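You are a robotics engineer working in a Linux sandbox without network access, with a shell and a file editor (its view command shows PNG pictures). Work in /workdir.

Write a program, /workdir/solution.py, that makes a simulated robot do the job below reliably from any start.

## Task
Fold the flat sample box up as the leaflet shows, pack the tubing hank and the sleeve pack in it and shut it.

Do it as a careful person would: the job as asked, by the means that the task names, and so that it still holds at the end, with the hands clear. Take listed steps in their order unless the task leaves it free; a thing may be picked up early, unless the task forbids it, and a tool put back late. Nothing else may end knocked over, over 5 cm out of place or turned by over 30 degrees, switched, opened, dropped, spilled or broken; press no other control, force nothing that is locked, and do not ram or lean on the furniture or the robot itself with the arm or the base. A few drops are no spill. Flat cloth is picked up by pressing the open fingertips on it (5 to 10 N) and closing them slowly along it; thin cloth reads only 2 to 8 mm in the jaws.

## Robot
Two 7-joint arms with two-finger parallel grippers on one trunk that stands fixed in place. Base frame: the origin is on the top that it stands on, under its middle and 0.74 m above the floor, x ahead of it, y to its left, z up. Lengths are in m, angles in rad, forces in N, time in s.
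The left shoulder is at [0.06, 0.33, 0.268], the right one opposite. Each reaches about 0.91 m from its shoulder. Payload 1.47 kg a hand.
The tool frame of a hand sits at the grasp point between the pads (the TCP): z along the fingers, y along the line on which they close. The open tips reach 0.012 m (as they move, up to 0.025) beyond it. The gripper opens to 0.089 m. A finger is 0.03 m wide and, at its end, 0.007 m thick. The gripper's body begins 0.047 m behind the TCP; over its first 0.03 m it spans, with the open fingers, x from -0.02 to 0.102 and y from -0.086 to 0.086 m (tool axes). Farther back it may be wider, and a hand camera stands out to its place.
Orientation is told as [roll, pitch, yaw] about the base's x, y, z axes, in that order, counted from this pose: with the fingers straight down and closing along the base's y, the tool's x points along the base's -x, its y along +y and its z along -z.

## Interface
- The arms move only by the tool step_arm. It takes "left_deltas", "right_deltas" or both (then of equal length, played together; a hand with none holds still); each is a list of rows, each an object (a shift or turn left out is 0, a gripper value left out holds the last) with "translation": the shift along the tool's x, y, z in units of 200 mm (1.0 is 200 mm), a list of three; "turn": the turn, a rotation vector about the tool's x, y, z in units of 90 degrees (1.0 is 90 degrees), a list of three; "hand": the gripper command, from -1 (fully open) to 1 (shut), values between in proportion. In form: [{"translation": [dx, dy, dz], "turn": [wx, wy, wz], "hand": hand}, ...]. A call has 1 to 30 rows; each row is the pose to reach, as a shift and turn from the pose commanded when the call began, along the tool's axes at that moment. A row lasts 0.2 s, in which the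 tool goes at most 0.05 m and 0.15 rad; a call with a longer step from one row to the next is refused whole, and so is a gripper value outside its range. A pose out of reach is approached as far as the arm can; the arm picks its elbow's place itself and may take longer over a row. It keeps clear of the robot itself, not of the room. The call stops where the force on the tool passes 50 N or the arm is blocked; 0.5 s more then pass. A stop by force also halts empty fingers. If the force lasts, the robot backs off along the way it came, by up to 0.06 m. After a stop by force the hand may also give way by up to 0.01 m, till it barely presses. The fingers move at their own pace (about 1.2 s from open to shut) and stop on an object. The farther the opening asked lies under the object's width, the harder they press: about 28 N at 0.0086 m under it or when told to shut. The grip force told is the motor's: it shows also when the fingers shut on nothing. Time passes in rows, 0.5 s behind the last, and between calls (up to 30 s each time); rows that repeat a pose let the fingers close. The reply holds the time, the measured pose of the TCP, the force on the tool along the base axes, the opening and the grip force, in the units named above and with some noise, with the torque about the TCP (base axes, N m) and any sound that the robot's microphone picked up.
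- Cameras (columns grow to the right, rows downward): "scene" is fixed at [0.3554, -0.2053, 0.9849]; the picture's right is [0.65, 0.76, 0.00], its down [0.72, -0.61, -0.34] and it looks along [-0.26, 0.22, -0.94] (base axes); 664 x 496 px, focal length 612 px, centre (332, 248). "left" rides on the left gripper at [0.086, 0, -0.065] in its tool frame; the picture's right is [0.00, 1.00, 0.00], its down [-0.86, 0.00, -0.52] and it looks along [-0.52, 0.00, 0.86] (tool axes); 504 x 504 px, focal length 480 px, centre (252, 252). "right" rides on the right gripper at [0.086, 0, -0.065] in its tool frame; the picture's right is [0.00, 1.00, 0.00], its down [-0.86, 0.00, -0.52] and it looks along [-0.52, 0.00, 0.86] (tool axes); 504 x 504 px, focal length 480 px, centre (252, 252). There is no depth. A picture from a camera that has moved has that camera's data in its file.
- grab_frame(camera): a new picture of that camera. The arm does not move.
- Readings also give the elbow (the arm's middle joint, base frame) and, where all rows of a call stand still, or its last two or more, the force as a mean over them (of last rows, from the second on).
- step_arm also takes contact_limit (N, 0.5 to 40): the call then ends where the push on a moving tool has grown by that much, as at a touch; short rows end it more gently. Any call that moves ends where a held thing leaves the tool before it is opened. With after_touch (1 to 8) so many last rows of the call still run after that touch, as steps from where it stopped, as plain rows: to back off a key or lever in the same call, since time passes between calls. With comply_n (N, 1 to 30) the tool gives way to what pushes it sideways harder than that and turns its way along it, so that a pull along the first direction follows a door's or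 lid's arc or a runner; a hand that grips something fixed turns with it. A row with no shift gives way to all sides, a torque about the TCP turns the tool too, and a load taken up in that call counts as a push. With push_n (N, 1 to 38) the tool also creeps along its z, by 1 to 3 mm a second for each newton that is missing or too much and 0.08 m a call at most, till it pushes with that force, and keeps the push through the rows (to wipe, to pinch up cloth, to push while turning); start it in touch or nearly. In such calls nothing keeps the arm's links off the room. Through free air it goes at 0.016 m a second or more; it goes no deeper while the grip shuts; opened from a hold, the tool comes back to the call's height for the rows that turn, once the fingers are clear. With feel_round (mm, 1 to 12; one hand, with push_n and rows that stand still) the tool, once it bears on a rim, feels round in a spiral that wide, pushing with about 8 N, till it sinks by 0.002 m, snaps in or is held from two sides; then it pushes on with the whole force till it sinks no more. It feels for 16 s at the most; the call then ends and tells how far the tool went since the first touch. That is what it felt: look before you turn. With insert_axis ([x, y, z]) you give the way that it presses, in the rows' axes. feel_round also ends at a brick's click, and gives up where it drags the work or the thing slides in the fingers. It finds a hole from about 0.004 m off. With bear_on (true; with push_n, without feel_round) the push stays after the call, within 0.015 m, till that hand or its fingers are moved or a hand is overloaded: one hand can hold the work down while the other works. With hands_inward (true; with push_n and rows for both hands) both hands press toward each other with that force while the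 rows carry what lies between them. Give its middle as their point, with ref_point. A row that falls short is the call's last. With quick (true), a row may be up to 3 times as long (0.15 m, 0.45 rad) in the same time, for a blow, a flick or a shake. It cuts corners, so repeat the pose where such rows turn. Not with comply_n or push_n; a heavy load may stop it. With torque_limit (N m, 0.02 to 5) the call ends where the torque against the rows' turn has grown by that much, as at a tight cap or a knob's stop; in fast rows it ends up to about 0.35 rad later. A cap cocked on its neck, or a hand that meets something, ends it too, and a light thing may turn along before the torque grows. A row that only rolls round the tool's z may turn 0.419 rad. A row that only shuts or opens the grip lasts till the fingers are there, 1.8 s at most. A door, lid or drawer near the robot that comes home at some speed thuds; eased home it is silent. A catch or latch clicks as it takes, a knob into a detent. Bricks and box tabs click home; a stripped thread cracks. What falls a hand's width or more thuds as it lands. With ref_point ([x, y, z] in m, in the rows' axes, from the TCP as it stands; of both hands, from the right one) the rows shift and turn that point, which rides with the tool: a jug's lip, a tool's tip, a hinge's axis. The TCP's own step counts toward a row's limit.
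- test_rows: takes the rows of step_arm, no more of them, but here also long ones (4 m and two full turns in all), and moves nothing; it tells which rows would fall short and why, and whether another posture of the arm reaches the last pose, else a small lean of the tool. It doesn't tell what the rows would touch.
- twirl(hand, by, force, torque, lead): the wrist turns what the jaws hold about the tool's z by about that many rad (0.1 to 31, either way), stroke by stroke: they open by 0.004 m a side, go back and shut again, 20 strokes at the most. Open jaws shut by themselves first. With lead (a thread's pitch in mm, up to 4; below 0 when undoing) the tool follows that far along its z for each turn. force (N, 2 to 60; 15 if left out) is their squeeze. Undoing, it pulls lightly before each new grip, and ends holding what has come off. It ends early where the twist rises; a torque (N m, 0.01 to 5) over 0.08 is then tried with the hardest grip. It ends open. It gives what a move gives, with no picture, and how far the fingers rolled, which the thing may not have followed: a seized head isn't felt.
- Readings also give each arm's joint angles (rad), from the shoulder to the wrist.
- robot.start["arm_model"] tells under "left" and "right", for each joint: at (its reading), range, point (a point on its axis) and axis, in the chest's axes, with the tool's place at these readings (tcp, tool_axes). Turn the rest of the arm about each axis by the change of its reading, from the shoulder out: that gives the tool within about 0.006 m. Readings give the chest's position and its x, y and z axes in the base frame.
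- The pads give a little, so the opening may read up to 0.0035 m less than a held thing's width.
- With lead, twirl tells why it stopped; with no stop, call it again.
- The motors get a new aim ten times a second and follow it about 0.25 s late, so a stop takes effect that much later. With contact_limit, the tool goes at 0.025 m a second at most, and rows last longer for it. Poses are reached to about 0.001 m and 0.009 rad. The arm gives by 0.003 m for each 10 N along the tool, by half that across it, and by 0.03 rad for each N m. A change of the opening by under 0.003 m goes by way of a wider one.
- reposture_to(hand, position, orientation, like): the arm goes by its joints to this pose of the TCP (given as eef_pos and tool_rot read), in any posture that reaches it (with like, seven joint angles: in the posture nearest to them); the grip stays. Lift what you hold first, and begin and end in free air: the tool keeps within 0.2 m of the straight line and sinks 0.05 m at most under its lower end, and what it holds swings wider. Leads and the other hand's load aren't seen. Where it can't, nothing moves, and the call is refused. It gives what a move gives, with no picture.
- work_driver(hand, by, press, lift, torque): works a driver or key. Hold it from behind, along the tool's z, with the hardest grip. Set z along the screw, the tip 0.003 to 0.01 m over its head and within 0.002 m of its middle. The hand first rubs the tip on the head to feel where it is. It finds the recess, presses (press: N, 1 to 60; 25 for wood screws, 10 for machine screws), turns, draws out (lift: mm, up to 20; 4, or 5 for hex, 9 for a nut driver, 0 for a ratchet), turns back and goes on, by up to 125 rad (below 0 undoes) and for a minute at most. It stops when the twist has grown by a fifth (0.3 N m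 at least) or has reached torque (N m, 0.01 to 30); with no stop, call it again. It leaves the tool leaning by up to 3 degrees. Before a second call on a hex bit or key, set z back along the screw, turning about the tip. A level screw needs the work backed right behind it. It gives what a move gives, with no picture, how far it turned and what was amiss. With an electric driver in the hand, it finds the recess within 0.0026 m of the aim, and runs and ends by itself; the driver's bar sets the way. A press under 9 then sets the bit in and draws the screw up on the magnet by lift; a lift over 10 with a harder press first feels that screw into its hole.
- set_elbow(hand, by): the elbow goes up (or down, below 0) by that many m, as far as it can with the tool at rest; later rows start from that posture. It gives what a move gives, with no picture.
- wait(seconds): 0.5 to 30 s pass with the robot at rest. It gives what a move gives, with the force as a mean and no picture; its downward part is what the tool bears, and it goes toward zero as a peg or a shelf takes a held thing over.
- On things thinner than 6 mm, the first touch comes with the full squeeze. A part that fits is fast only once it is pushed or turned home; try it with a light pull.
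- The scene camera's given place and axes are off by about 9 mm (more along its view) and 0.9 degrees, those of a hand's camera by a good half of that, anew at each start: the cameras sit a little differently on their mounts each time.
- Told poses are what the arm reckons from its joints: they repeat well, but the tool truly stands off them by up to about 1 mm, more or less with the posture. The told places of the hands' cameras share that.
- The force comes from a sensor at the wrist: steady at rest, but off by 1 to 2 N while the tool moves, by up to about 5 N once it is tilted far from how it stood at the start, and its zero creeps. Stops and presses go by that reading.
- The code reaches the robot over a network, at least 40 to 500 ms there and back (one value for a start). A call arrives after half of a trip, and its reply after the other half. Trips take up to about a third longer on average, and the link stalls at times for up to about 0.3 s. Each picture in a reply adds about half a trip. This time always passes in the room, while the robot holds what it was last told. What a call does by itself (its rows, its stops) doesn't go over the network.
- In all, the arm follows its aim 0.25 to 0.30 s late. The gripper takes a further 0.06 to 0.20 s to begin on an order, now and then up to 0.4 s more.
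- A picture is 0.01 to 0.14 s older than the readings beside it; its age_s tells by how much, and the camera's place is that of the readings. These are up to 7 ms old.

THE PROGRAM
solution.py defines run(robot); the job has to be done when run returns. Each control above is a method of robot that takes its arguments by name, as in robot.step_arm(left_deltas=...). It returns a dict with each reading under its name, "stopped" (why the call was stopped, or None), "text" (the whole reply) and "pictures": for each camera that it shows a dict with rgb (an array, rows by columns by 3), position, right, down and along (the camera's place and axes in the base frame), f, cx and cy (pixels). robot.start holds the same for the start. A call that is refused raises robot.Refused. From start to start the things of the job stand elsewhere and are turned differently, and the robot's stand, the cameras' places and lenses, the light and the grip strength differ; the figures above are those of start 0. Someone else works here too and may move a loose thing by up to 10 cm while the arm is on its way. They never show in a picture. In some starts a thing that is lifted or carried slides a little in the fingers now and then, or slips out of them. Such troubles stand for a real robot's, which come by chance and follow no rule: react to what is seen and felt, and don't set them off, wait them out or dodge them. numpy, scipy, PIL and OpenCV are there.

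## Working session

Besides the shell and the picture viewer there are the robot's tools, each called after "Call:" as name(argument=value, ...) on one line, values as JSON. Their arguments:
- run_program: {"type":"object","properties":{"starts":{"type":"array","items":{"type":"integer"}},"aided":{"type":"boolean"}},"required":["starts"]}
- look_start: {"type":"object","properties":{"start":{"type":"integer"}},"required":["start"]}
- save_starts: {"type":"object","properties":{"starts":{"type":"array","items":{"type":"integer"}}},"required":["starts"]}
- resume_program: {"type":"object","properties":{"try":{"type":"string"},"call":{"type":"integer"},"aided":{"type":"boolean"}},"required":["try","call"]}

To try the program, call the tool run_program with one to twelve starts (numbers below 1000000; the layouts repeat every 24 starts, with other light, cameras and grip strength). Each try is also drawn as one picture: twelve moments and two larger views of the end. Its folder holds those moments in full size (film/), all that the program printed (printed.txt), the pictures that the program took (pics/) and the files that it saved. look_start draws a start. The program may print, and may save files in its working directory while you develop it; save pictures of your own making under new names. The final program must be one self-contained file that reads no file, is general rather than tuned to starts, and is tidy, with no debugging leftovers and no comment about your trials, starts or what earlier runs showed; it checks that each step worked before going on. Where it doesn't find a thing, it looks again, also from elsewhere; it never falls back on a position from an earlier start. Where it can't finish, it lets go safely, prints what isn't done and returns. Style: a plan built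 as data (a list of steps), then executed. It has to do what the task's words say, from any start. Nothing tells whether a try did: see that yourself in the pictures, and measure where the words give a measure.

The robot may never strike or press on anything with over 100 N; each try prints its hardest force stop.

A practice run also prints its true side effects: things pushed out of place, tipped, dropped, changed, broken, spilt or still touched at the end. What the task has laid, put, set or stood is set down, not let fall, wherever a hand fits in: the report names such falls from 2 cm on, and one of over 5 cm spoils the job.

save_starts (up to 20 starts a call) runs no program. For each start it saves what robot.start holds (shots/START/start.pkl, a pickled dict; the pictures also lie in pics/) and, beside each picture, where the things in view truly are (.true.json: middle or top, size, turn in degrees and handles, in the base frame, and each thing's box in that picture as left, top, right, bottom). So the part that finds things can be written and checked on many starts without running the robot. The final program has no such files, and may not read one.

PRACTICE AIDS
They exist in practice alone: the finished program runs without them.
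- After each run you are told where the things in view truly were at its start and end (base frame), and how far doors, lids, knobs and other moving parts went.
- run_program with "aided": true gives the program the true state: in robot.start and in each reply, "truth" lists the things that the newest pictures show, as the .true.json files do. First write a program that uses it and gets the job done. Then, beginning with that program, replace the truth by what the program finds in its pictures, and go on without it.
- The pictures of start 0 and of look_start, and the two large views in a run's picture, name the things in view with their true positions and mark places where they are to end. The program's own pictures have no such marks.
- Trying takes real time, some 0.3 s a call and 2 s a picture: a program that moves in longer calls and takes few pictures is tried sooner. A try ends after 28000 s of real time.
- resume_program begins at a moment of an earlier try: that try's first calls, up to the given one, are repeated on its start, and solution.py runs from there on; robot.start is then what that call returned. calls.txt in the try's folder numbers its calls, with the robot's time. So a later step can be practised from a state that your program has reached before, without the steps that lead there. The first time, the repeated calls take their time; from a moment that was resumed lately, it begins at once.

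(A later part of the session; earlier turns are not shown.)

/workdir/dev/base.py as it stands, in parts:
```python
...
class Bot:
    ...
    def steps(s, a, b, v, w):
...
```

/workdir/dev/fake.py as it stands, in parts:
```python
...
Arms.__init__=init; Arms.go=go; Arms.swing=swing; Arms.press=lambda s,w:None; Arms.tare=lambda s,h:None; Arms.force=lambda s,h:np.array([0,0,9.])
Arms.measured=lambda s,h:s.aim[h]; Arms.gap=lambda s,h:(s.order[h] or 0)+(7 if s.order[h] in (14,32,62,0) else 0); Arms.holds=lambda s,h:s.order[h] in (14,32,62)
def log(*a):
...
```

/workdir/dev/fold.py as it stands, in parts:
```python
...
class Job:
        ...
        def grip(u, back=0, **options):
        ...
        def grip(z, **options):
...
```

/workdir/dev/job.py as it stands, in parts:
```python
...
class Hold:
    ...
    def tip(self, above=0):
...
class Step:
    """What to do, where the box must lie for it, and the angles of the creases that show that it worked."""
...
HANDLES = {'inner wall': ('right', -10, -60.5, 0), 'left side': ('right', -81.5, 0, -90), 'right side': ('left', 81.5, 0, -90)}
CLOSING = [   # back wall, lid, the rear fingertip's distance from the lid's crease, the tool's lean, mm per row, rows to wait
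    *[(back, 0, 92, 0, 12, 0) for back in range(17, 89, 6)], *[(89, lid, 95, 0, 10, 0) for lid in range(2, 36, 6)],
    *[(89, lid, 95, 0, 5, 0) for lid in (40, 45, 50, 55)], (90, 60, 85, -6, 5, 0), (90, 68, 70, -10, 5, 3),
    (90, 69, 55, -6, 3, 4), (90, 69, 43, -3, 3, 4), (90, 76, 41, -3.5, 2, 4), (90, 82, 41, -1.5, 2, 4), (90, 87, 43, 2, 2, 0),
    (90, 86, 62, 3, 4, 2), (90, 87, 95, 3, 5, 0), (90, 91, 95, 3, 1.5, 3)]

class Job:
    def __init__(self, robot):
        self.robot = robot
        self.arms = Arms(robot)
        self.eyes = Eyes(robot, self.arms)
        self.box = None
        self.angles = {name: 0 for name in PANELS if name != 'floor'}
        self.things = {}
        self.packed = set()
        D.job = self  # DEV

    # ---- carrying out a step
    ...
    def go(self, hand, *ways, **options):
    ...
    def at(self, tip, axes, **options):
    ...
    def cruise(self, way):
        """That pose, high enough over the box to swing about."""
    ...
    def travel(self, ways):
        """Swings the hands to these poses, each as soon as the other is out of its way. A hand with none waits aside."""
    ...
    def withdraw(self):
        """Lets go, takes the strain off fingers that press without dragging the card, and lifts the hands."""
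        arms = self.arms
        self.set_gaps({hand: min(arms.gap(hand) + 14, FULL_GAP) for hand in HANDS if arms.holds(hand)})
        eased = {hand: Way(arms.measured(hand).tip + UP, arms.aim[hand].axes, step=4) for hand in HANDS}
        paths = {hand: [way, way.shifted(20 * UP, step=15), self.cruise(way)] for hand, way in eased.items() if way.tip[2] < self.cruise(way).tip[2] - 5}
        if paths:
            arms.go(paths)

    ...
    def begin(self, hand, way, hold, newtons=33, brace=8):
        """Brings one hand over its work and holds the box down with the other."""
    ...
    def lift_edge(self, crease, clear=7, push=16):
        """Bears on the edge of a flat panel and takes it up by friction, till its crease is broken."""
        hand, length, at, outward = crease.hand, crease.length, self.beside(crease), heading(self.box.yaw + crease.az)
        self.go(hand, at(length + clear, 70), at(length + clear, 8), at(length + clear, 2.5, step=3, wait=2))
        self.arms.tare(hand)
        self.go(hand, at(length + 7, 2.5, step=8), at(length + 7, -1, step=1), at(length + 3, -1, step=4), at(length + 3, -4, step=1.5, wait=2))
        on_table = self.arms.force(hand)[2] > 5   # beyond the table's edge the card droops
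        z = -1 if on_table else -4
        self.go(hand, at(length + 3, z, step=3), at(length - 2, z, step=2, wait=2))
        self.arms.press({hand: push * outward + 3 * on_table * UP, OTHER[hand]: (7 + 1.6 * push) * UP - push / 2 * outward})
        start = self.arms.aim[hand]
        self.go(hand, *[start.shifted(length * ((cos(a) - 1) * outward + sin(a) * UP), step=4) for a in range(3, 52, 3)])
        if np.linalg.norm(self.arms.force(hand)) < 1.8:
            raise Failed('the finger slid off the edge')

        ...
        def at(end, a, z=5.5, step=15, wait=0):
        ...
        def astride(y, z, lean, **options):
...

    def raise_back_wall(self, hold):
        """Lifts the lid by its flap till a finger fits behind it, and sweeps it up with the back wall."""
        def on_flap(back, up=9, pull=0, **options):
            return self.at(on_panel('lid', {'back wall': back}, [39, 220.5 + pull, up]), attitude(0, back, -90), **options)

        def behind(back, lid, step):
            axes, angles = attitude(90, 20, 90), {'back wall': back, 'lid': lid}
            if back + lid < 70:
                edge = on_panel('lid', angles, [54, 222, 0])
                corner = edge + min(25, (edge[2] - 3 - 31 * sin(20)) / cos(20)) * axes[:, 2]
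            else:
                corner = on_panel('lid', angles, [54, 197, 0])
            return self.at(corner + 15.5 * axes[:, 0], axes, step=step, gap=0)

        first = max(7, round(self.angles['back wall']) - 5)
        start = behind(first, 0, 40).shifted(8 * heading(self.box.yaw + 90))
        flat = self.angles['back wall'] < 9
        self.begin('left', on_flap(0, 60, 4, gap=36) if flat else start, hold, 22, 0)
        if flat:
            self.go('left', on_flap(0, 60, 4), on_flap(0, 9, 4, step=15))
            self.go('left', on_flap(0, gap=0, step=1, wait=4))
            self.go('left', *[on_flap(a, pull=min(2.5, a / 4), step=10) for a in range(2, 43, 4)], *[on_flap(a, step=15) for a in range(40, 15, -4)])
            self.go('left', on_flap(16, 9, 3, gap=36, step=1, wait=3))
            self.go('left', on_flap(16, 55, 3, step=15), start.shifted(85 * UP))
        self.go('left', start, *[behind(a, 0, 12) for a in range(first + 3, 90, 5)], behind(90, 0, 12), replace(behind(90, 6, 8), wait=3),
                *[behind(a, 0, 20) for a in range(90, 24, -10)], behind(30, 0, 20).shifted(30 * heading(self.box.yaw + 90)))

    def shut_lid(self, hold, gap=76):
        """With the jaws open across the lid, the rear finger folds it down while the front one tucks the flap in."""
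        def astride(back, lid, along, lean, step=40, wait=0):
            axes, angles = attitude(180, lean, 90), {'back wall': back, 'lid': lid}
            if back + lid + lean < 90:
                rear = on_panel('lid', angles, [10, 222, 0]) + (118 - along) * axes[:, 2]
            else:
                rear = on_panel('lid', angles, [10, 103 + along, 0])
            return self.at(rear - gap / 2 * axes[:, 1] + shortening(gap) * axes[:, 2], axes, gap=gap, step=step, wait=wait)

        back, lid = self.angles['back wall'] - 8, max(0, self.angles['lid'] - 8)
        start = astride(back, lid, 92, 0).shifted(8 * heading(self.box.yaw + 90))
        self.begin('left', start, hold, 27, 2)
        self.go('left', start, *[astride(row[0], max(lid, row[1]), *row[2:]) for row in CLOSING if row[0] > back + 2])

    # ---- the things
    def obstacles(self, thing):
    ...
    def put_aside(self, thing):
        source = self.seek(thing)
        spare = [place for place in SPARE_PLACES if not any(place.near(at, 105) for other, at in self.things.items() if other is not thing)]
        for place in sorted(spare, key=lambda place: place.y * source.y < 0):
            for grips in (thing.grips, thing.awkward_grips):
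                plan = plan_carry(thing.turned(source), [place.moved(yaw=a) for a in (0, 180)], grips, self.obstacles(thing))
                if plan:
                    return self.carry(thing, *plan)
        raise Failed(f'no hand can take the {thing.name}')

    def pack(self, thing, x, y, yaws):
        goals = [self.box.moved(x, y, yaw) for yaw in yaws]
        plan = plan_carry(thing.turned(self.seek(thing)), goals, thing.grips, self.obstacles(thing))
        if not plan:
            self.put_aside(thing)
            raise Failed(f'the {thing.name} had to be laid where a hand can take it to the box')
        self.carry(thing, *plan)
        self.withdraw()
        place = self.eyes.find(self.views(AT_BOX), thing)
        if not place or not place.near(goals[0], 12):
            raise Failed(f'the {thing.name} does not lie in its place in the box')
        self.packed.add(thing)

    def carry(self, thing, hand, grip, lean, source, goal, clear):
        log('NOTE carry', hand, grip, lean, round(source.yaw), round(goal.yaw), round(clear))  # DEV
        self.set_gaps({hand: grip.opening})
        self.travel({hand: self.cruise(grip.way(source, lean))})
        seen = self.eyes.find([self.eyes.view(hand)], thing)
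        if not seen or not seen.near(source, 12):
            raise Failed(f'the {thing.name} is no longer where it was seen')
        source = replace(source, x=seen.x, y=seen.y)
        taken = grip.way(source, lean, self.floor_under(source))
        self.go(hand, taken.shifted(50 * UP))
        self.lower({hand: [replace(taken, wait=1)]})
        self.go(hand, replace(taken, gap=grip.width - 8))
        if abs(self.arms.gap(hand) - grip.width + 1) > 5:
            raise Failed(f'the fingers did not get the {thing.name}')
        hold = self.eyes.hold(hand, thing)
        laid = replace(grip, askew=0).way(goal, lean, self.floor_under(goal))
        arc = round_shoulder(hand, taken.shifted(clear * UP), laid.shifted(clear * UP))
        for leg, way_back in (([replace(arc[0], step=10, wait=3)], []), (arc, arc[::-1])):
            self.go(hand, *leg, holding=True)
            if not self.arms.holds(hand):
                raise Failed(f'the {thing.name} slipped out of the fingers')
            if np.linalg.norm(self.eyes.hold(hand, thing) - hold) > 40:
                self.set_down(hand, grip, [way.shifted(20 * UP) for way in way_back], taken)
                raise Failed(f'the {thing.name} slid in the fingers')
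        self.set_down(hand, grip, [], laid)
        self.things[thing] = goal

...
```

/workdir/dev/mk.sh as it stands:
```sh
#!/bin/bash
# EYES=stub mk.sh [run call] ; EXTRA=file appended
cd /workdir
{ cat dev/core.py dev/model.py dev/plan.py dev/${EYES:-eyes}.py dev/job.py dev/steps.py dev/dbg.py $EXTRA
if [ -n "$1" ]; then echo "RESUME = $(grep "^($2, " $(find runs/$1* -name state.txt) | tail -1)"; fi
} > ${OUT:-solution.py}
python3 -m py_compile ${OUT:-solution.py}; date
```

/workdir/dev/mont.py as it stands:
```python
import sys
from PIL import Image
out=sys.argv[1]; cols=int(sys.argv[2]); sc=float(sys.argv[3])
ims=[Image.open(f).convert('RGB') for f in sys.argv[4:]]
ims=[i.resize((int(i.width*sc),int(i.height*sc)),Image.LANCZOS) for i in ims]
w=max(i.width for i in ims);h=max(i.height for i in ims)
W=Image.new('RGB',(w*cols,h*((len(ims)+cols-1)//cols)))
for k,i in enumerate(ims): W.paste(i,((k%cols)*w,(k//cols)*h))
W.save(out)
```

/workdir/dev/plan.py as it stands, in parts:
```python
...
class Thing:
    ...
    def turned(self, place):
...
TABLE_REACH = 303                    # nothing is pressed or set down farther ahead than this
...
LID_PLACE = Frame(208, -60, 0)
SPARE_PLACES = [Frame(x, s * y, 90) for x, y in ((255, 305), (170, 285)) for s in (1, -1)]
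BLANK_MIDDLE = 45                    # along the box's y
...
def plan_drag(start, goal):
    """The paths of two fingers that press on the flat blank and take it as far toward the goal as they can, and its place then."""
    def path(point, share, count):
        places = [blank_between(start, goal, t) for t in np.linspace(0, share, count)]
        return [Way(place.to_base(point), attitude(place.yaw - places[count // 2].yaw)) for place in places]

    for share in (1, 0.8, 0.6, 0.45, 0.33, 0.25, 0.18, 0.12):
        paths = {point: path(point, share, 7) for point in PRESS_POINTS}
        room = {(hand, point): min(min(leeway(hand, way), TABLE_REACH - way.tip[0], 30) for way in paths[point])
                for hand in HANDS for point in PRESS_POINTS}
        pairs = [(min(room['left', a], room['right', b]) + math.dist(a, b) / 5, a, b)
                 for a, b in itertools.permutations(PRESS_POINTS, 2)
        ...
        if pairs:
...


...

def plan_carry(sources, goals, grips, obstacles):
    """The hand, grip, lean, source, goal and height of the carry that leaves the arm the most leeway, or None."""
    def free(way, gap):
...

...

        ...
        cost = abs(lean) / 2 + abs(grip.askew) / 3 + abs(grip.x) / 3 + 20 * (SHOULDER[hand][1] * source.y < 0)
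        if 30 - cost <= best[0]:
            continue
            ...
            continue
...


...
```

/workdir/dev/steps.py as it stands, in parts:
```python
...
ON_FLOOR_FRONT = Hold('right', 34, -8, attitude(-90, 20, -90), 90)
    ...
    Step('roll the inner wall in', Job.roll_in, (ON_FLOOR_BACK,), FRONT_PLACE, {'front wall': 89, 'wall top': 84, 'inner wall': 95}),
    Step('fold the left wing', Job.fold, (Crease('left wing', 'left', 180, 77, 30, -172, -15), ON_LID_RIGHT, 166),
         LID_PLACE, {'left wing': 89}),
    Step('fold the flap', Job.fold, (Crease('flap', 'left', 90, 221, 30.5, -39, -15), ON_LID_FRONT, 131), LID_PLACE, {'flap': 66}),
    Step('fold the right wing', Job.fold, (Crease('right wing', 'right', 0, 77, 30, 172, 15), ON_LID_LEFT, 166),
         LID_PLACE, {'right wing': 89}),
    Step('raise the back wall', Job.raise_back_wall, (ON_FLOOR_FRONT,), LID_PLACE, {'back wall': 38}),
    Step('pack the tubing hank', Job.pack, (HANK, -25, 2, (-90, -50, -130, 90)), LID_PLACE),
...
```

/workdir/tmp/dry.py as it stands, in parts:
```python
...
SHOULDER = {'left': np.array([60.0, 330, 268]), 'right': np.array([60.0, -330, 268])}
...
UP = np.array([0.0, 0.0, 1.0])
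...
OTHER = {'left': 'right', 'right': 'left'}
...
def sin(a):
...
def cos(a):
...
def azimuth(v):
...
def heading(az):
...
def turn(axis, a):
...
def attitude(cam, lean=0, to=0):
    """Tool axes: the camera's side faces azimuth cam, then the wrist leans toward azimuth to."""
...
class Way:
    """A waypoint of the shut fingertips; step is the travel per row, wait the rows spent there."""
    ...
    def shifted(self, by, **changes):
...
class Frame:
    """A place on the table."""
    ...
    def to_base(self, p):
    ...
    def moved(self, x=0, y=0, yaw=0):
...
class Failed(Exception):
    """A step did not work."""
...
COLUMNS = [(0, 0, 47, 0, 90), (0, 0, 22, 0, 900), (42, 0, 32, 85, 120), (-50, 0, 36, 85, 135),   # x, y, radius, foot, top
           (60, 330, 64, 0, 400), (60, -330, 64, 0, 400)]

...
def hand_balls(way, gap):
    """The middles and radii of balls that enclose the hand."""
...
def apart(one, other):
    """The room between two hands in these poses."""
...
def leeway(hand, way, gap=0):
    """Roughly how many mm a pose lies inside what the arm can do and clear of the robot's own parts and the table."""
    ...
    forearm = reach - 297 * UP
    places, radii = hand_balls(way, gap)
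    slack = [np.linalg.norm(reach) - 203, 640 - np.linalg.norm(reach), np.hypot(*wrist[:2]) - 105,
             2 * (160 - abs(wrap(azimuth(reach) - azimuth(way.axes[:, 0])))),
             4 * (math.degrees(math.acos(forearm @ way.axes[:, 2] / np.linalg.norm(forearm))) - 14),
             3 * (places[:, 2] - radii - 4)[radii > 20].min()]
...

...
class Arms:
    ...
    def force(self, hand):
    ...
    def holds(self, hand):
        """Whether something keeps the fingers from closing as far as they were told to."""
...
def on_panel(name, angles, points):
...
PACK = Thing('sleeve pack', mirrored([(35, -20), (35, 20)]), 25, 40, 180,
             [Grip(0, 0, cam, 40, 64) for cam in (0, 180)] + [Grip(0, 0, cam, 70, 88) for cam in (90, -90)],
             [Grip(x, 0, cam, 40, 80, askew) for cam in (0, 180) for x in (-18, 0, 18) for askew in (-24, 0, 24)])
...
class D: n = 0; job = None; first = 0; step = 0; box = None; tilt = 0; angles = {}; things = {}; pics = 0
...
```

```bash
cd /workdir; tail -22 runs/074_start12/log.txt | cut -c1-420; sed -n 66,93p dev/x20.py | cut -c1-250; tail -12 runs/072_start15/log.txt | cut -c1-250
```

```text
#445 854s | l [45.4 1.6 62.6] e[1.4 -0.4 -0.1] F[-0.2 0.1 -0.7] g70.1
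#446 857s | l [45.4 1.7 8.2] e[1.4 -0.3 0. ] F[-0.2 -0.2 0.8] g70.1
#447 858s | l [45.4 2.1 7.9] e[1.4 0.1 -0.3] F[-0. -0. -0.1] g78.7
#448 860s | l [45.5 2.4 200.7] e[0.1 0.3 -0.4] F[-0.2 -0.1 -0.2] g78.7
#449 865s | l [65.1 187.2 265.5] e[0. 0. 0.] F[-0.1 -0.1 -0.8] g78.7
#450 868s | r [64.8 -66.3 265.3] e[0. 0. 0.] F[0.1 -0.7 0.1] g88.8
#451 869s | l [65.1 187.2 265.6] e[0. -0. 0.1] F[-0.2 -0.1 -0.8] g88.8
#455 SEE BW=37 FLAP=67 FW=89 IW=94 LBE=89 LFE=90 LS=89 LW=87 RBE=89 RFE=90 RS=90 RW=85 WT=85 box=[0. 0.] 0.0 t0
ACT shut_lid 
#456 872s | l [65.1 187.2 265.6] e[0. -0. 0.1] F[-0.1 -0.1 -0.7] g76.0 | r [64.9 -66.4 265.3] e[0.2 -0.2 0. ] F[-0.1 -0.7 -0. ] g0.0
#457 874s | r [93.4 -30. 201.4] e[0. 0. 0.] F[-1.3 0.9 -0.6] g0.0
#458 880s | l [10.2 173.9 201.3] e[0. 0. 0.] F[0.2 0.1 -0.7] g76.0
#460 881s | r [91.6 -29.5 81.2] e[-1.1 0.5 -0. ] F[-1.2 1.1 -0.6] g0.0
#461 884s | r [91.5 -29.9 40.2] e[-1.2 0.1 -0.1] F[-1.3 0.9 -0.9] g0.0
#462 886s | r [92.9 -29.4 35.3] e[0.2 0.6 2.1] F[0.2 -0.5 6.3] g0.0
#463 888s | r [92.5 -29.4 35. ] e[4.4 3.5 8.9] F[3.7 0.7 19.2] g0.0
#464 890s | r [92.4 -29.3 34.9] e[4.9 4.3 11.3] F[3. 1.1 24.2] g0.0
#465 896s | l [9.2 -21.3 115. ] e[-0.8 -0.4 -0.1] F[0.2 1.5 0.5] g76.5
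#466 900s | l [8.6 -36.5 79.7] e[-1.4 -12.7 29.6] F[-0.4 0.3 -0.4] g88.8 stopped in row 18 (left hand): the force on the tool passed its limit at 50 N (the readings are from after the stop); the commanded pose is now the measured one
NOTE shut_lid a move fell short: stopped in row 18 (left hand): the force on the tool passed its limit at 50 N (the readings are from after the stop); the commanded
#467 902s | l [9.4 -36.4 188.4] e[0.8 0.1 -12.7] F[0.2 -0.4 -0.4] g88.8 | r [92.5 -30.2 163.6] e[-0.9 -0.4 -37.5] F[0.1 0.2 -0.3] g0.0 left hand out of reach, approached as far as the arm can: row 6 (row 6: the arm would meet the other arm; short by 0.013 m and 0.0 rad)
NOTE STOPPED shut the lid a move fell short: out of reach
    if mode == 'E':
        S = j.astride; w = S(30, 0, 92, 0).shifted(j.box.axes @ [0, 8, 0])
        j.travel('left', w, 190)
        stand(A(0, 28, 0), np.array([79 + 15.5 * cos(28), -30, 44 - 15.5 * sin(28)]), 27 * UP + 2 * heading(0))
        j.go('left', w, *[S(b, 0, 92, 0, step=12) for b in range(35, 89, 6)], *[S(89, l, 95, 0, step=10) for l in range(2, 36, 6)], *[S(89, l, 95, 0, step=5) for l in (40, 45, 50, 55)])
        j.go('left', S(90, 60, 85, -6, step=5), S(90, 68, 70, -10, step=5, wait=1)); see(j, 'scene')
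        j.go('left', S(90, 69, 55, -6, step=3, wait=2))
        j.go('left', S(90, 69, 43, -3, step=3, wait=2)); see(j, 'scene')
        j.go('left', S(90, 76, 41, -3.5, step=2, wait=2))
        j.go('left', S(90, 82, 41, -1.5, step=2, wait=2)); see(j, 'scene')
        j.go('left', S(90, 87, 43, 2, step=2), S(90, 86, 62, 3, step=4, wait=2)); see(j, 'scene')
        j.let_go('right', 55); j.go('right', j.at([150, -50, 90], A(0, 28, 0)))
        j.go('left', S(90, 87, 95, 3, step=5), S(90, 91, 95, 3, step=1.5, wait=3)); see(j, 'scene')
    else:
        X = 40 if mode == 'funnel' else 0
        w = j.behind_lid(30, 0, gap=0).shifted(j.box.axes @ [0, 8, 0]); j.travel('left', w, 190)
        if mode == 'funnel': R = A(0, 30, 0); stand(R, np.array([89.4, 38, 36.75]), 22 * UP + 2 * heading(0))
        else: brace(30, -53.3)
        j.go('left', w, *[j.behind_lid(t, 0, x=40 - (t - 30) * (40 - X) / 60, step=15) for t in range(30, 91, 10)])
        j.go('left', *[push(t, step=8) for t in range(5, 21, 5)], *[push(t, step=4) for t in range(25, 56, 5)]); see(j, 'right')
        if mode == 'funnel':
            j.go('left', push(60, step=4), push(64, step=4)); j.let_go('right', 60); j.go('right', j.at([130, -60, 70], R)); j.box = see(j, 'right'); brace(-20, -53.3)
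        j.go('left', *[push(t, step=3) for t in (64, 67)]); see(j, 'right')
        j.go('left', *[push(t, step=2) for t in (70, 74)], *[push(t, step=2, wait=1) for t in (77, 79)]); see(j, 'right')
        now = a.measured('right'); R = a.aim['right'].axes
        j.go('right', Way(now.tip + 2 * UP, R, step=3), Way(now.tip + [0, -15, 5], R, step=8), Way(now.tip + [110, -25, 20], R))
        j.go('left', *[push(t, step=2, wait=1) for t in (85, 88)]); see(j, 'right')
    j.let_go('left', 150); see(j, 'scene'); j.robot.wait(seconds=20); D.n += 1; see(j, 'left', 'scene')
#262 SEE BW=90 FW=89 IW=98 LBE=89 LID=72 LS=88 LW=87 RBE=89 RS=88 RW=88 WT=81 box=([-2.0, -1.0, 1.0], 0, 0)
#263 557s | l [9.1 -23.2 40.2] e[-0.9 12.9 -0.5] F[-0.1 -0.1 2.7] g76.8 stopped in row 6 (left hand): the held thing left the tool; the commanded pose is now the measured one
#264 558s | r [91.7 -30.1 34.2] e[5.3 2.4 9.3] F[2.4 -1.9 25.8] g0.0
#265 560s | l [10.2 -35.9 40.4] e[0.2 0.2 -0.3] F[0.2 0.9 1. ] g76.4
#266 SEE BW=88 FW=89 IW=98 LBE=90 LID=88 LS=88 LW=87 RBE=90 RS=88 RW=87 WT=81 box=([-2.0, -1.0, 2.0], 0, 0)
#267 561s | r [91.6 -30.4 54.8] e[-0. -0.3 -0.2] F[0.3 -0.2 0.5] g0.0
#268 562s | r [149.8 -49.7 89.1] e[-0.2 0.3 -0.9] F[-0.5 -0.9 0.2] g0.0
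#269 566s | l [10.3 -68.8 34.4] e[0.3 0.6 -0.3] F[0.3 0.5 3.3] g76.4
#270 SEE BW=88 FW=89 IW=98 LBE=90 LID=93 LS=89 LW=87 RBE=90 RS=89 RW=87 WT=81 box=([-2.0, -18.0, 2.0], -1, 0)
#271 568s | l [11.7 -68.8 147.4] e[1.4 0. -2.6] F[0.2 -0.1 0.4] g76.0
#272 SEE BW=88 FW=89 IW=98 LBE=90 LID=93 LS=89 LW=87 RBE=90 RS=89 RW=87 WT=81 box=([-2.0, -18.0, 2.0], -1, 0)
#275 SEE BW=88 FLAP=87 FW=89 IW=98 LBE=90 LID=93 LS=89 LW=87 RBE=90 RS=89 RW=87 WT=81 box=([-2.0, -18.0, 2.0], -1, 0)
```

```bash
cd /workdir; python3 - <<'P'
import re
def sub(f, a, b):
    s=open(f).read(); assert s.count(a)==1,(f,a,s.count(a)); open(f,'w').write(s.replace(a,b))
# 1 drag on the fingers' edge
sub('dev/plan.py', """        return [Way(place.to_base(point), attitude(place.yaw - places[count // 2].yaw)) for place in places]
""", """        attitudes = [turn('z', place.yaw - places[count // 2].yaw) @ attitude(0, 8) for place in places]
        return [Way(place.to_base(point) - 15.5 * axes[:, 0], axes) for place, axes in zip(places, attitudes)]
""")
sub('dev/plan.py', """TABLE_REACH - way.tip[0], 30)""", """TABLE_REACH - 12 - way.tip[0], 30)""")
sub('dev/plan.py', """((255, 305), (170, 285))""", """((255, 305), (275, 285), (170, 285))""")
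sub('dev/plan.py', """def plan_carry(sources, goals, grips, obstacles):""", """def plan_carry(sources, goals, grips, obstacles, shunned):""")
sub('dev/plan.py', """        if 30 - cost <= best[0]:""", """        if 30 - cost <= best[0] or (hand, grip, lean) in shunned:""")
sub('dev/core.py', """(60, 330, 64, 0, 400), (60, -330, 64, 0, 400)]""", """(60, 330, 64, 0, 560), (60, -330, 64, 0, 560)]""")
J='dev/job.py'
sub(J, """        self.packed = set()
""", """        self.packed = set()
        self.shunned = set()
""")
sub(J, """        for place in sorted(spare, key=lambda place: place.y * source.y < 0):
            for grips in (thing.grips, thing.awkward_grips):
                plan = plan_carry(thing.turned(source), [place.moved(yaw=a) for a in (0, 180)], grips, self.obstacles(thing))
                if plan:
                    return self.carry(thing, *plan)
""", """        for side, grips in itertools.product((1, -1), (thing.grips, thing.awkward_grips)):
            for place in [place for place in spare if side * place.y * source.y >= 0]:
                plan = plan_carry(thing.turned(source), [place.moved(yaw=a) for a in (0, 180)], grips, self.obstacles(thing), self.shunned)
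                if plan:
                    return self.carry(thing, *plan)
""")
sub(J, """goals, thing.grips, self.obstacles(thing))""", """goals, thing.grips, self.obstacles(thing), self.shunned)""")
sub(J, """        self.travel({hand: self.cruise(grip.way(source, lean))})
""", """        self.shunned.add((hand, grip, lean))   # till the arm has shown that it can take this pose
        self.travel({hand: self.cruise(grip.way(source, lean))})
""")
sub(J, """        self.go(hand, replace(taken, gap=grip.width - 8))
""", """        self.shunned.clear()
        self.go(hand, replace(taken, gap=grip.width - 8))
""")
# 4 withdraw
sub(J, """        paths = {hand: [way, way.shifted(20 * UP, step=15), self.cruise(way)] for hand, way in eased.items() if way.tip[2] < self.cruise(way).tip[2] - 5}
""", """        high = {hand: self.cruise(way) for hand, way in eased.items()}
        paths = {hand: [way, way.shifted(20 * UP, step=15), high[hand].shifted(
                     max(0, 35 - apart(*high.values())) * heading(azimuth(way.tip - eased[OTHER[hand]].tip)))]
                 for hand, way in eased.items() if way.tip[2] < high[hand].tip[2] - 5}
""")
# probe only near the table's edge
sub(J, """        self.go(hand, at(length + 7, 2.5, step=8), at(length + 7, -1, step=1), at(length + 3, -1, step=4), at(length + 3, -4, step=1.5, wait=2))
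        on_table = self.arms.force(hand)[2] > 5   # beyond the table's edge the card droops
        z = -1 if on_table else -4
        self.go(hand, at(length + 3, z, step=3), at(length - 2, z, step=2, wait=2))
""", """        self.go(hand, at(length + 7, 2.5, step=8), at(length + 7, -1, step=1), at(length + 3, -1, step=4))
        on_table = self.arms.aim[hand].tip[0] < TABLE_REACH - 10
        if not on_table:
            self.go(hand, at(length + 3, -4, step=0.75, wait=2))
            on_table = self.arms.force(hand)[2] > 5
        z = -1 if on_table else -4   # beyond the table's edge the card droops
        self.go(hand, at(length + 3, z, step=3), at(length - 2, z, step=2, wait=2))
""")
# 3 back wall
s=open(J).read()
a=s.index('    def raise_back_wall'); b=s.index('    def shut_lid')
s=s[:a]+'''    def lift_lid(self, hold):
        """Pinches the standing flap and lifts the lid by it, so that a finger fits behind the lid afterwards."""
        def on_flap(back, up=9, pull=0, **options):
            return self.at(on_panel('lid', {'back wall': back}, [39, 220.5 + pull, up]), attitude(0, min(back, 36), -90), **options)

        rest = max(0, round(self.angles['back wall'] + 0.75 * self.angles['lid']))
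        self.begin('left', on_flap(rest, 60, 4, gap=36), hold, 22, 0)
        self.go('left', on_flap(rest, 60, 4), on_flap(rest, 9, 4, step=15), on_flap(rest, gap=0, step=1, wait=4))
        if not self.arms.holds('left'):
            raise Failed('the fingers missed the flap')
        self.go('left', *[on_flap(a, pull=min(2.5, a / 4), step=10) for a in range(rest + 2, 58, 4)], on_flap(58, pull=2.5, step=5, wait=5))
        self.go('left', *[on_flap(a, step=15) for a in range(56, 23, -4)], on_flap(24, 9, 3, gap=36, step=1, wait=4), on_flap(24, 55, 3, step=15))

    def raise_back_wall(self, hold):
        """Gets a finger behind the lid and sweeps it up with the back wall."""
        def behind(back, lid, step):
            axes, angles = attitude(90, 20, 90), {'back wall': back, 'lid': lid}
            if back + lid < 70:
                edge = on_panel('lid', angles, [58, 222, 0])
                corner = edge + min(25, (edge[2] - 3 - 31 * sin(20)) / cos(20)) * axes[:, 2]
            else:
                corner = on_panel('lid', angles, [58, 197, 0])
            return self.at(corner + 15.5 * axes[:, 0], axes, step=step, gap=0)

        first, outward = max(7, round(self.angles['back wall']) - 5), heading(self.box.yaw + 90)
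        start = behind(first, 0, 40).shifted(24 * outward)
        self.begin('left', start, hold, 22, 0)
        self.go('left', start, *[behind(a, 0, 12) for a in range(first, 90, 5)], behind(90, 0, 12), replace(behind(90, 6, 8), wait=3),
                *[behind(a, 0, 20) for a in range(90, 24, -10)], behind(30, 0, 20).shifted(30 * outward))

'''+s[b:]
open(J,'w').write(s)
sub(J, """        self.go('left', start, *[astride(row[0], max(lid, row[1]), *row[2:]) for row in CLOSING if row[0] > back + 2])
""", """        self.go('left', start, *[astride(row[0], max(lid, row[1]), *row[2:]) for row in SWEEP if row[0] > back + 2])
        if not self.go('left', *[astride(*row) for row in TUCK], contact_limit=16):
            raise Failed('the lid caught on something')
""")
s=open(J).read()
a=s.index('CLOSING = ['); b=s.index('class Job')
s=s[:a]+'''# Shutting: back wall, lid, the rear fingertip's distance from the lid's crease, the tool's lean, mm per row, rows to wait
SWEEP = [*[(back, 0, 92, 0, 12, 0) for back in range(17, 89, 6)], *[(89, lid, 95, 0, 10, 0) for lid in range(2, 36, 6)]]
TUCK = [*[(89, lid, 95, 0, 5, 0) for lid in (40, 45, 50, 55)], (90, 60, 85, -6, 5, 0), (90, 68, 70, -10, 5, 3),
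        (90, 69, 55, -6, 3, 4), (90, 69, 43, -3, 3, 4), (90, 76, 41, -3.5, 2, 4), (90, 82, 41, -1.5, 2, 4), (90, 87, 43, 2, 2, 0),
        (90, 86, 62, 3, 4, 2), (90, 87, 95, 3, 5, 0), (90, 91, 95, 3, 1.5, 3)]


'''+s[b:]
open(J,'w').write(s)
S='dev/steps.py'
sub(S, "ON_LID_RIGHT, 166)", "ON_LID_RIGHT, 174)"); sub(S, "ON_LID_LEFT, 166)", "ON_LID_LEFT, 177)")
sub(S, "{'left wing': 89}", "{'left wing': 92}"); sub(S, "{'right wing': 89}", "{'right wing': 92}")
sub(S, """    Step('raise the back wall',""", """    Step('lift the lid off the table', Job.lift_lid, (ON_FLOOR_FRONT,), LID_PLACE, {'back wall': 22}),
    Step('raise the back wall',""")
P
EYES=stub OUT=tmp/dry.py bash dev/mk.sh; python3 dev/fake.py 10 12; python3 dev/fake.py 12 | tail -9
```

```text
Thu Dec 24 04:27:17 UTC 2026
LAYOUT 10
    right (x=0, y=0, cam=0, width=40, opening=64, askew=0) 10 81 270 17
lift_lid: the fingers missed the flap
    lift_lid the fingers missed the flap
lift_lid: the fingers missed the flap
    lift_lid the fingers missed the flap
lift_lid: the fingers missed the flap
    lift_lid the fingers missed the flap
lift_lid: the fingers missed the flap
    lift_lid the fingers missed the flap
Stopped, as four attempts did not do it. Not done: lift the lid off the table; raise the back wall; pack the tubing hank; pack the sleeve pack; shut the lid.
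    lift the lid off the table four attempts did not do it
  put_aside sleeve pack        leeway -13 right [201. 306. 140.] hands -19 leaflet 999
  fold_ears                    leeway 1 right [155. -75.   6.] hands 17 leaflet 999
  sim 561 pics 62 cpu 1
LAYOUT 12
    left (x=0, y=0, cam=90, width=70, opening=88, askew=0) 10 262 270 17
lift_lid: the fingers missed the flap
    lift_lid the fingers missed the flap
lift_lid: the fingers missed the flap
    lift_lid the fingers missed the flap
lift_lid: the fingers missed the flap
    lift_lid the fingers missed the flap
lift_lid: the fingers missed the flap
    lift_lid the fingers missed the flap
Stopped, as four attempts did not do it. Not done: lift the lid off the table; raise the back wall; pack the tubing hank; pack the sleeve pack; shut the lid.
    lift the lid off the table four attempts did not do it
  fold_ears                    leeway 1 right [155. -75.   6.] hands 17 leaflet 999
  sim 576 pics 65 cpu 1
  fold left side               leeway 48 right [ 228. -144.   -0.] hands 26 leaflet 999
  fold_ears                    leeway 1 right [155. -75.   6.] hands 17 leaflet 999
  raise_front_wall wall top front wall leeway 17 left [228.  19.   8.] hands 48 leaflet 999
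  roll_in                      leeway 17 left [228.  19.   8.] hands 23 leaflet 999
  fold left wing               leeway 16 left [ 77. 112.  -0.] hands 23 leaflet 999
  fold flap                    leeway 16 left [247. 215.  -0.] hands 32 leaflet 999
  fold right wing              leeway 15 left [182. 112.  35.] hands 23 leaflet 999
  lift_lid                     leeway 46 right [242. -68.  12.] hands 66 leaflet 999
  sim 576 pics 65 cpu 1
```

```bash
cd /workdir; python3 - <<'P'
def sub(f, a, b):
    s=open(f).read(); assert s.count(a)==1,(f,a,s.count(a)); open(f,'w').write(s.replace(a,b))
sub('dev/fake.py', "Arms.holds=lambda s,h:s.order[h] in (14,32,62)", "Arms.holds=lambda s,h:s.order[h] in (14,32,62) or (D.act=='lift_lid' and h=='left' and s.order[h]==0)")
sub('dev/core.py', """    places, radii = hand_balls(way, gap)
    slack = [np.linalg.norm(reach) - 203, 640 - np.linalg.norm(reach), np.hypot(*wrist[:2]) - 105,
""", """    places, radii = hand_balls(way, gap)
    arm = np.linspace(SHOULDER[hand], wrist, 12)
    slack = [np.linalg.norm(reach) - 203, 640 - np.linalg.norm(reach), np.hypot(arm[:, 0], arm[:, 1]).min() - 105,
""")
P
EYES=stub OUT=tmp/dry.py bash dev/mk.sh; cat > tmp/q1.py <<'P'
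import os; os.chdir('/workdir/tmp')
exec(open('dry.py').read())
src=Frame(23,104,-99)
for s in PACK.turned(src):
  for g in PACK.grips+PACK.awkward_grips:
    for lean in (0,10,-15):
        w=g.way(s,lean); a=leeway('left',w,g.opening); b=leeway('left',w.shifted(70*UP),g.opening)
        if min(a,b)>-12: print(s.yaw,g,lean,round(a),round(b),w.tip)
P
python3 tmp/q1.py; grep -n "^L *=" tmp/p3.py | cut -c1-1500
```

```text
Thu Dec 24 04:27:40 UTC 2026
-99 Grip(x=-18, y=0, cam=0, width=40, opening=80, askew=-24) 0 -9 6 [ 25.8 121.8   2. ]
-99 Grip(x=-18, y=0, cam=0, width=40, opening=80, askew=0) 0 -11 -8 [ 25.8 121.8   2. ]
-99 Grip(x=-18, y=0, cam=180, width=40, opening=80, askew=-24) 0 7 7 [ 25.8 121.8   2. ]
-99 Grip(x=-18, y=0, cam=180, width=40, opening=80, askew=24) 0 8 9 [ 25.8 121.8   2. ]
-99 Grip(x=0, y=0, cam=180, width=40, opening=80, askew=-24) 0 2 2 [ 23. 104.   2.]
-99 Grip(x=0, y=0, cam=180, width=40, opening=80, askew=24) 0 2 2 [ 23. 104.   2.]
-99 Grip(x=18, y=0, cam=180, width=40, opening=80, askew=-24) 10 2 15 [20.2 86.2  4.7]
-99 Grip(x=18, y=0, cam=180, width=40, opening=80, askew=24) 10 2 15 [20.2 86.2  4.7]
81 Grip(x=-18, y=0, cam=0, width=40, opening=80, askew=-24) 10 2 15 [20.2 86.2  4.7]
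81 Grip(x=-18, y=0, cam=0, width=40, opening=80, askew=24) 10 2 15 [20.2 86.2  4.7]
81 Grip(x=0, y=0, cam=0, width=40, opening=80, askew=-24) 0 2 2 [ 23. 104.   2.]
81 Grip(x=0, y=0, cam=0, width=40, opening=80, askew=24) 0 2 2 [ 23. 104.   2.]
81 Grip(x=18, y=0, cam=0, width=40, opening=80, askew=-24) 0 7 7 [ 25.8 121.8   2. ]
81 Grip(x=18, y=0, cam=0, width=40, opening=80, askew=24) 0 8 9 [ 25.8 121.8   2. ]
81 Grip(x=18, y=0, cam=180, width=40, opening=80, askew=-24) 0 -9 6 [ 25.8 121.8   2. ]
81 Grip(x=18, y=0, cam=180, width=40, opening=80, askew=0) 0 -11 -8 [ 25.8 121.8   2. ]
3:L=[(168,-45,58,191,-287,202,204,30),(186,-116,96,215,-300,295,160,-26),(204,-60,64,226,-322,1,148,129),(197,-48,94,203,-279,32,187,43),(165,-39,110,261,-258,207,204,-92),(159,-19,99,196,-301,106,161,65),(165,-48,106,252,-227,113,159,-71),(161,-41,82,185,-273,218,220,33),(216,-59,74,186,-371,223,150,-159),(197,-16,103,152,-256,151,253,-135),(175,-83,82,257,-316,23,104,-99),(189,-40,76,216,-278,108,175,106),(132,-105,96,223,-302,119,106,82),(250,-114,101,220,-376,188,91,-36),(179,-103,92,257,-326,141,218,-170),(168,-83,84,203,-314,90,188,-140),(220,-92,75,225,-339,143,97,112),(126,90,-87,228,330,39,-151,166),(150,52,-95,245,287,313,-115,-118),(158,-88,74,196,-346,162,245,-126),(262,-65,73,229,-285,313,204,161),(256,-103,107,223,-319,254,94,-131),(197,-75,112,193,-325,93,141,-77),(197,-23,109,205,-285,238,175,49)]
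```

```bash
cd /workdir; ls runs/074_start10/pics | head -30; python3 dev/mont.py tmp/m.png 3 0.9 $(ls runs/074_start10/pics/*.png | head -9)
```

```text
000_left.json
000_left.png
000_right.json
000_right.png
000_scene.json
000_scene.png
005_left.json
005_left.png
006_right.json
006_right.png
008_left.json
008_left.png
012_right.json
012_right.png
016_left.json
016_left.png
019_right.json
019_right.png
023_left.json
023_left.png
024_right.json
024_right.png
025_left.json
025_left.png
026_right.json
026_right.png
030_left.json
030_left.png
044_left.json
044_left.png
```

View /workdir/tmp/m.png

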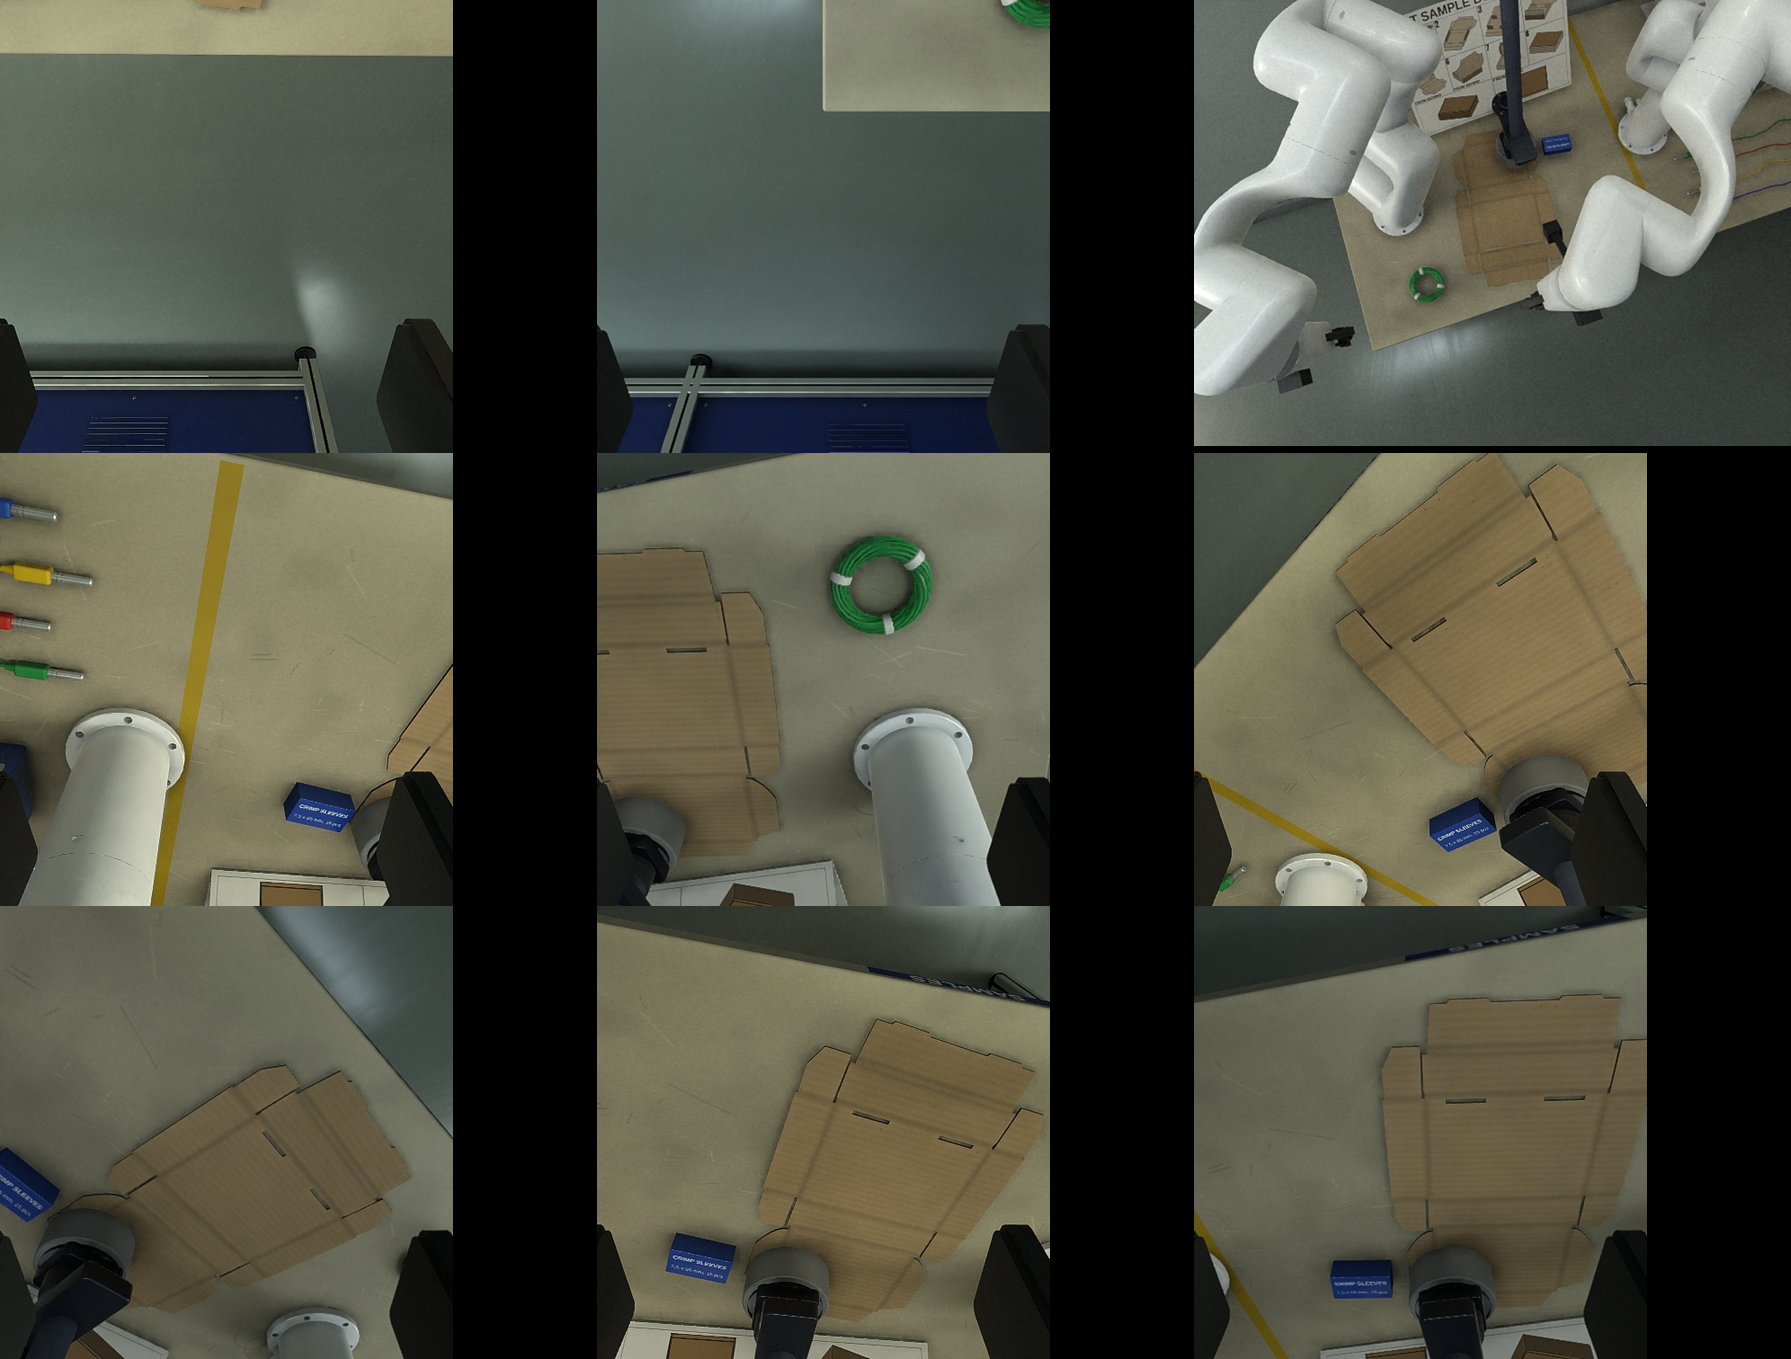

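```bash
cd /workdir; python3 dev/fake.py $(seq 0 23) 2>&1 | grep -v "fold_ears" | awk '/^LAYOUT/{printf "\n%s:",$2; next} /leeway/{printf " [%s]",$0; next} /sim/{printf " %s",$2; next} {printf " %s",$0}' | sed 's/  */ /g; s/width=//g; s/opening=[0-9]*, //g; s/x=0, y=[0-9.]*, //g; s/, askew=0//g' | cut -c1-330
```

```text
0: left (cam=90, 70) 10 210 270 17 right (cam=0, 22) 20 0 -90 64 left (cam=90, 70) 10 270 90 150 The box is folded, packed and shut. 639
1: left (cam=90, 70) 10 -26 270 17 right (cam=0, 22) 20 0 -90 64 left (cam=90, 70) 10 270 90 150 The box is folded, packed and shut. 640
2: left (cam=0, 40) 10 309 270 17 right (cam=0, 22) -15 240 -50 64 left (cam=90, 70) 10 270 90 150 The box is folded, packed and shut. [ put_aside sleeve pack leeway 5 left [255. 305. 5.] hands 133 leaflet 999] 640
3: left (cam=90, 70) 28 223 270 17 right (cam=0, 22) 20 0 -90 64 left (cam=90, 70) 10 270 90 150 The box is folded, packed and shut. 637
4: left (cam=90, 70) 10 -92 270 17 right (cam=0, 22) 0 240 -50 64 left (cam=90, 70) 10 270 90 150 The box is folded, packed and shut. 638
5: left (cam=90, 70) 20 245 270 17 right (cam=0, 22) 20 0 -90 64 left (cam=90, 70) 10 270 90 150 The box is folded, packed and shut. 638
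6: left (cam=0, 40) 28 -71 270 17 right (cam=0, 22) 0 0 -50 64 left (cam=90, 70) 10 270 90 150 The box is folded, packed and shut. 639
7: left (cam=90, 70) 10 213 270 17 right (cam=0, 22) 20 0 -90 64 left (cam=90, 70) 10 270 90 150 The box is folded, packed and shut. 638
8: left (cam=90, 70) 10 -159 270 17 right (cam=180, 22) 20 180 -90 64 left (cam=90, 70) 10 270 90 150 The box is folded, packed and shut. 638
9: left (cam=90, 70) 28 -135 270 17 right (cam=0, 22) 28 0 -50 64 left (cam=90, 70) 10 270 90 150 The box is folded, packed and shut. 635
10: left (x=18, y=0, cam=0, 40, askew=24) 0 81 90 17 right (cam=0, 22) 10 0 -50 64 left (cam=90, 70) 10 270 90 150 The box is folded, packed and shut. [ put_aside sleeve pack leeway 8 left [ 47. 121. 19.] hands 133 leaflet 999] 647
11: left (cam=0, 40) 28 286 270 17 right (cam=0, 22) -15 240 -50 64 left (cam=90, 70) 10 270 90 150 The box is folded, packed and shut. 637
12: left (cam=90, 70) 10 262 270 17 right (cam=0, 22) -15 240 -50 64 left (cam=90, 70) 10 270 90 150 The box is folded, packed and shut. 658
13: left (cam=90, 70) 10 -36 270 17 right (cam=0, 22) -15 220 -50 64 left (cam=90, 70) 10 270 90 150 The box is folded, packed and shut. 641
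14: left (cam=90, 70) 28 -170 270 17 right (cam=0, 22) 10 0 -50 64 left (cam=90, 70) 10 270 90 150 The box is folded, packed and shut. 640
15: left (cam=90, 70) 20 -140 270 17 right (cam=0, 22) 20 0 -90 64 left (cam=90, 70) 10 270 90 150 The box is folded, packed and shut. 656
16: left (cam=90, 70) 10 292 270 17 right (cam=0, 22) -15 220 -50 64 left (cam=90, 70) 10 270 90 150 The box is folded, packed and shut. 639
17: right (cam=0, 40) -15 346 270 17 left (cam=0, 22) -15 240 -90 150 right (cam=90, 70) 10 270 90 64 The box is folded, packed and shut. [ fold right wing leeway 15 left [182. 112. 35.] hands 23 leaflet 17] [ shut_lid leeway 51 left [ 202. -137. 203.] hands 9 leaflet 24] 713
18: right (cam=90, 70) 10 -118 270 17 left (cam=0, 22) 10 280 -90 150 right (cam=90, 70) 10 270 90 64 The box is folded, packed and shut. [ fold right wing leeway 15 left [182. 112. 35.] hands 23 leaflet 19] [ shut_lid leeway 51 left [ 202. -137. 203.] hands 9 leaflet 24] 707
19: left (cam=90, 70) 28 -126 270 17 right (cam=0, 22) 20 340 -90 64 left (cam=90, 70) 10 270 90 150 The box is folded, packed and shut. 656
20: left (cam=90, 70) 10 161 270 17 right (cam=0, 22) 10 340 -90 64 left (cam=90, 70) 10 270 90 150 The box is folded, packed and shut. 637
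21: left (cam=90, 70) 10 -131 270 17 right (cam=180, 22) -15 320 -90 64 left (cam=90, 70) 10 270 90 150 The box is folded, packed and shut. 639
22: left (cam=90, 70) 34 -77 270 17 right (cam=180, 22) 20 200 -90 64 left (cam=90, 70) 10 270 90 150 The box is folded, packed and shut. 640
23: left (cam=90, 70) 10 229 270 17 right (cam=0, 22) 20 0 -90 64 left (cam=90, 70) 10 270 90 150 The box is folded, packed and shut. 636
```

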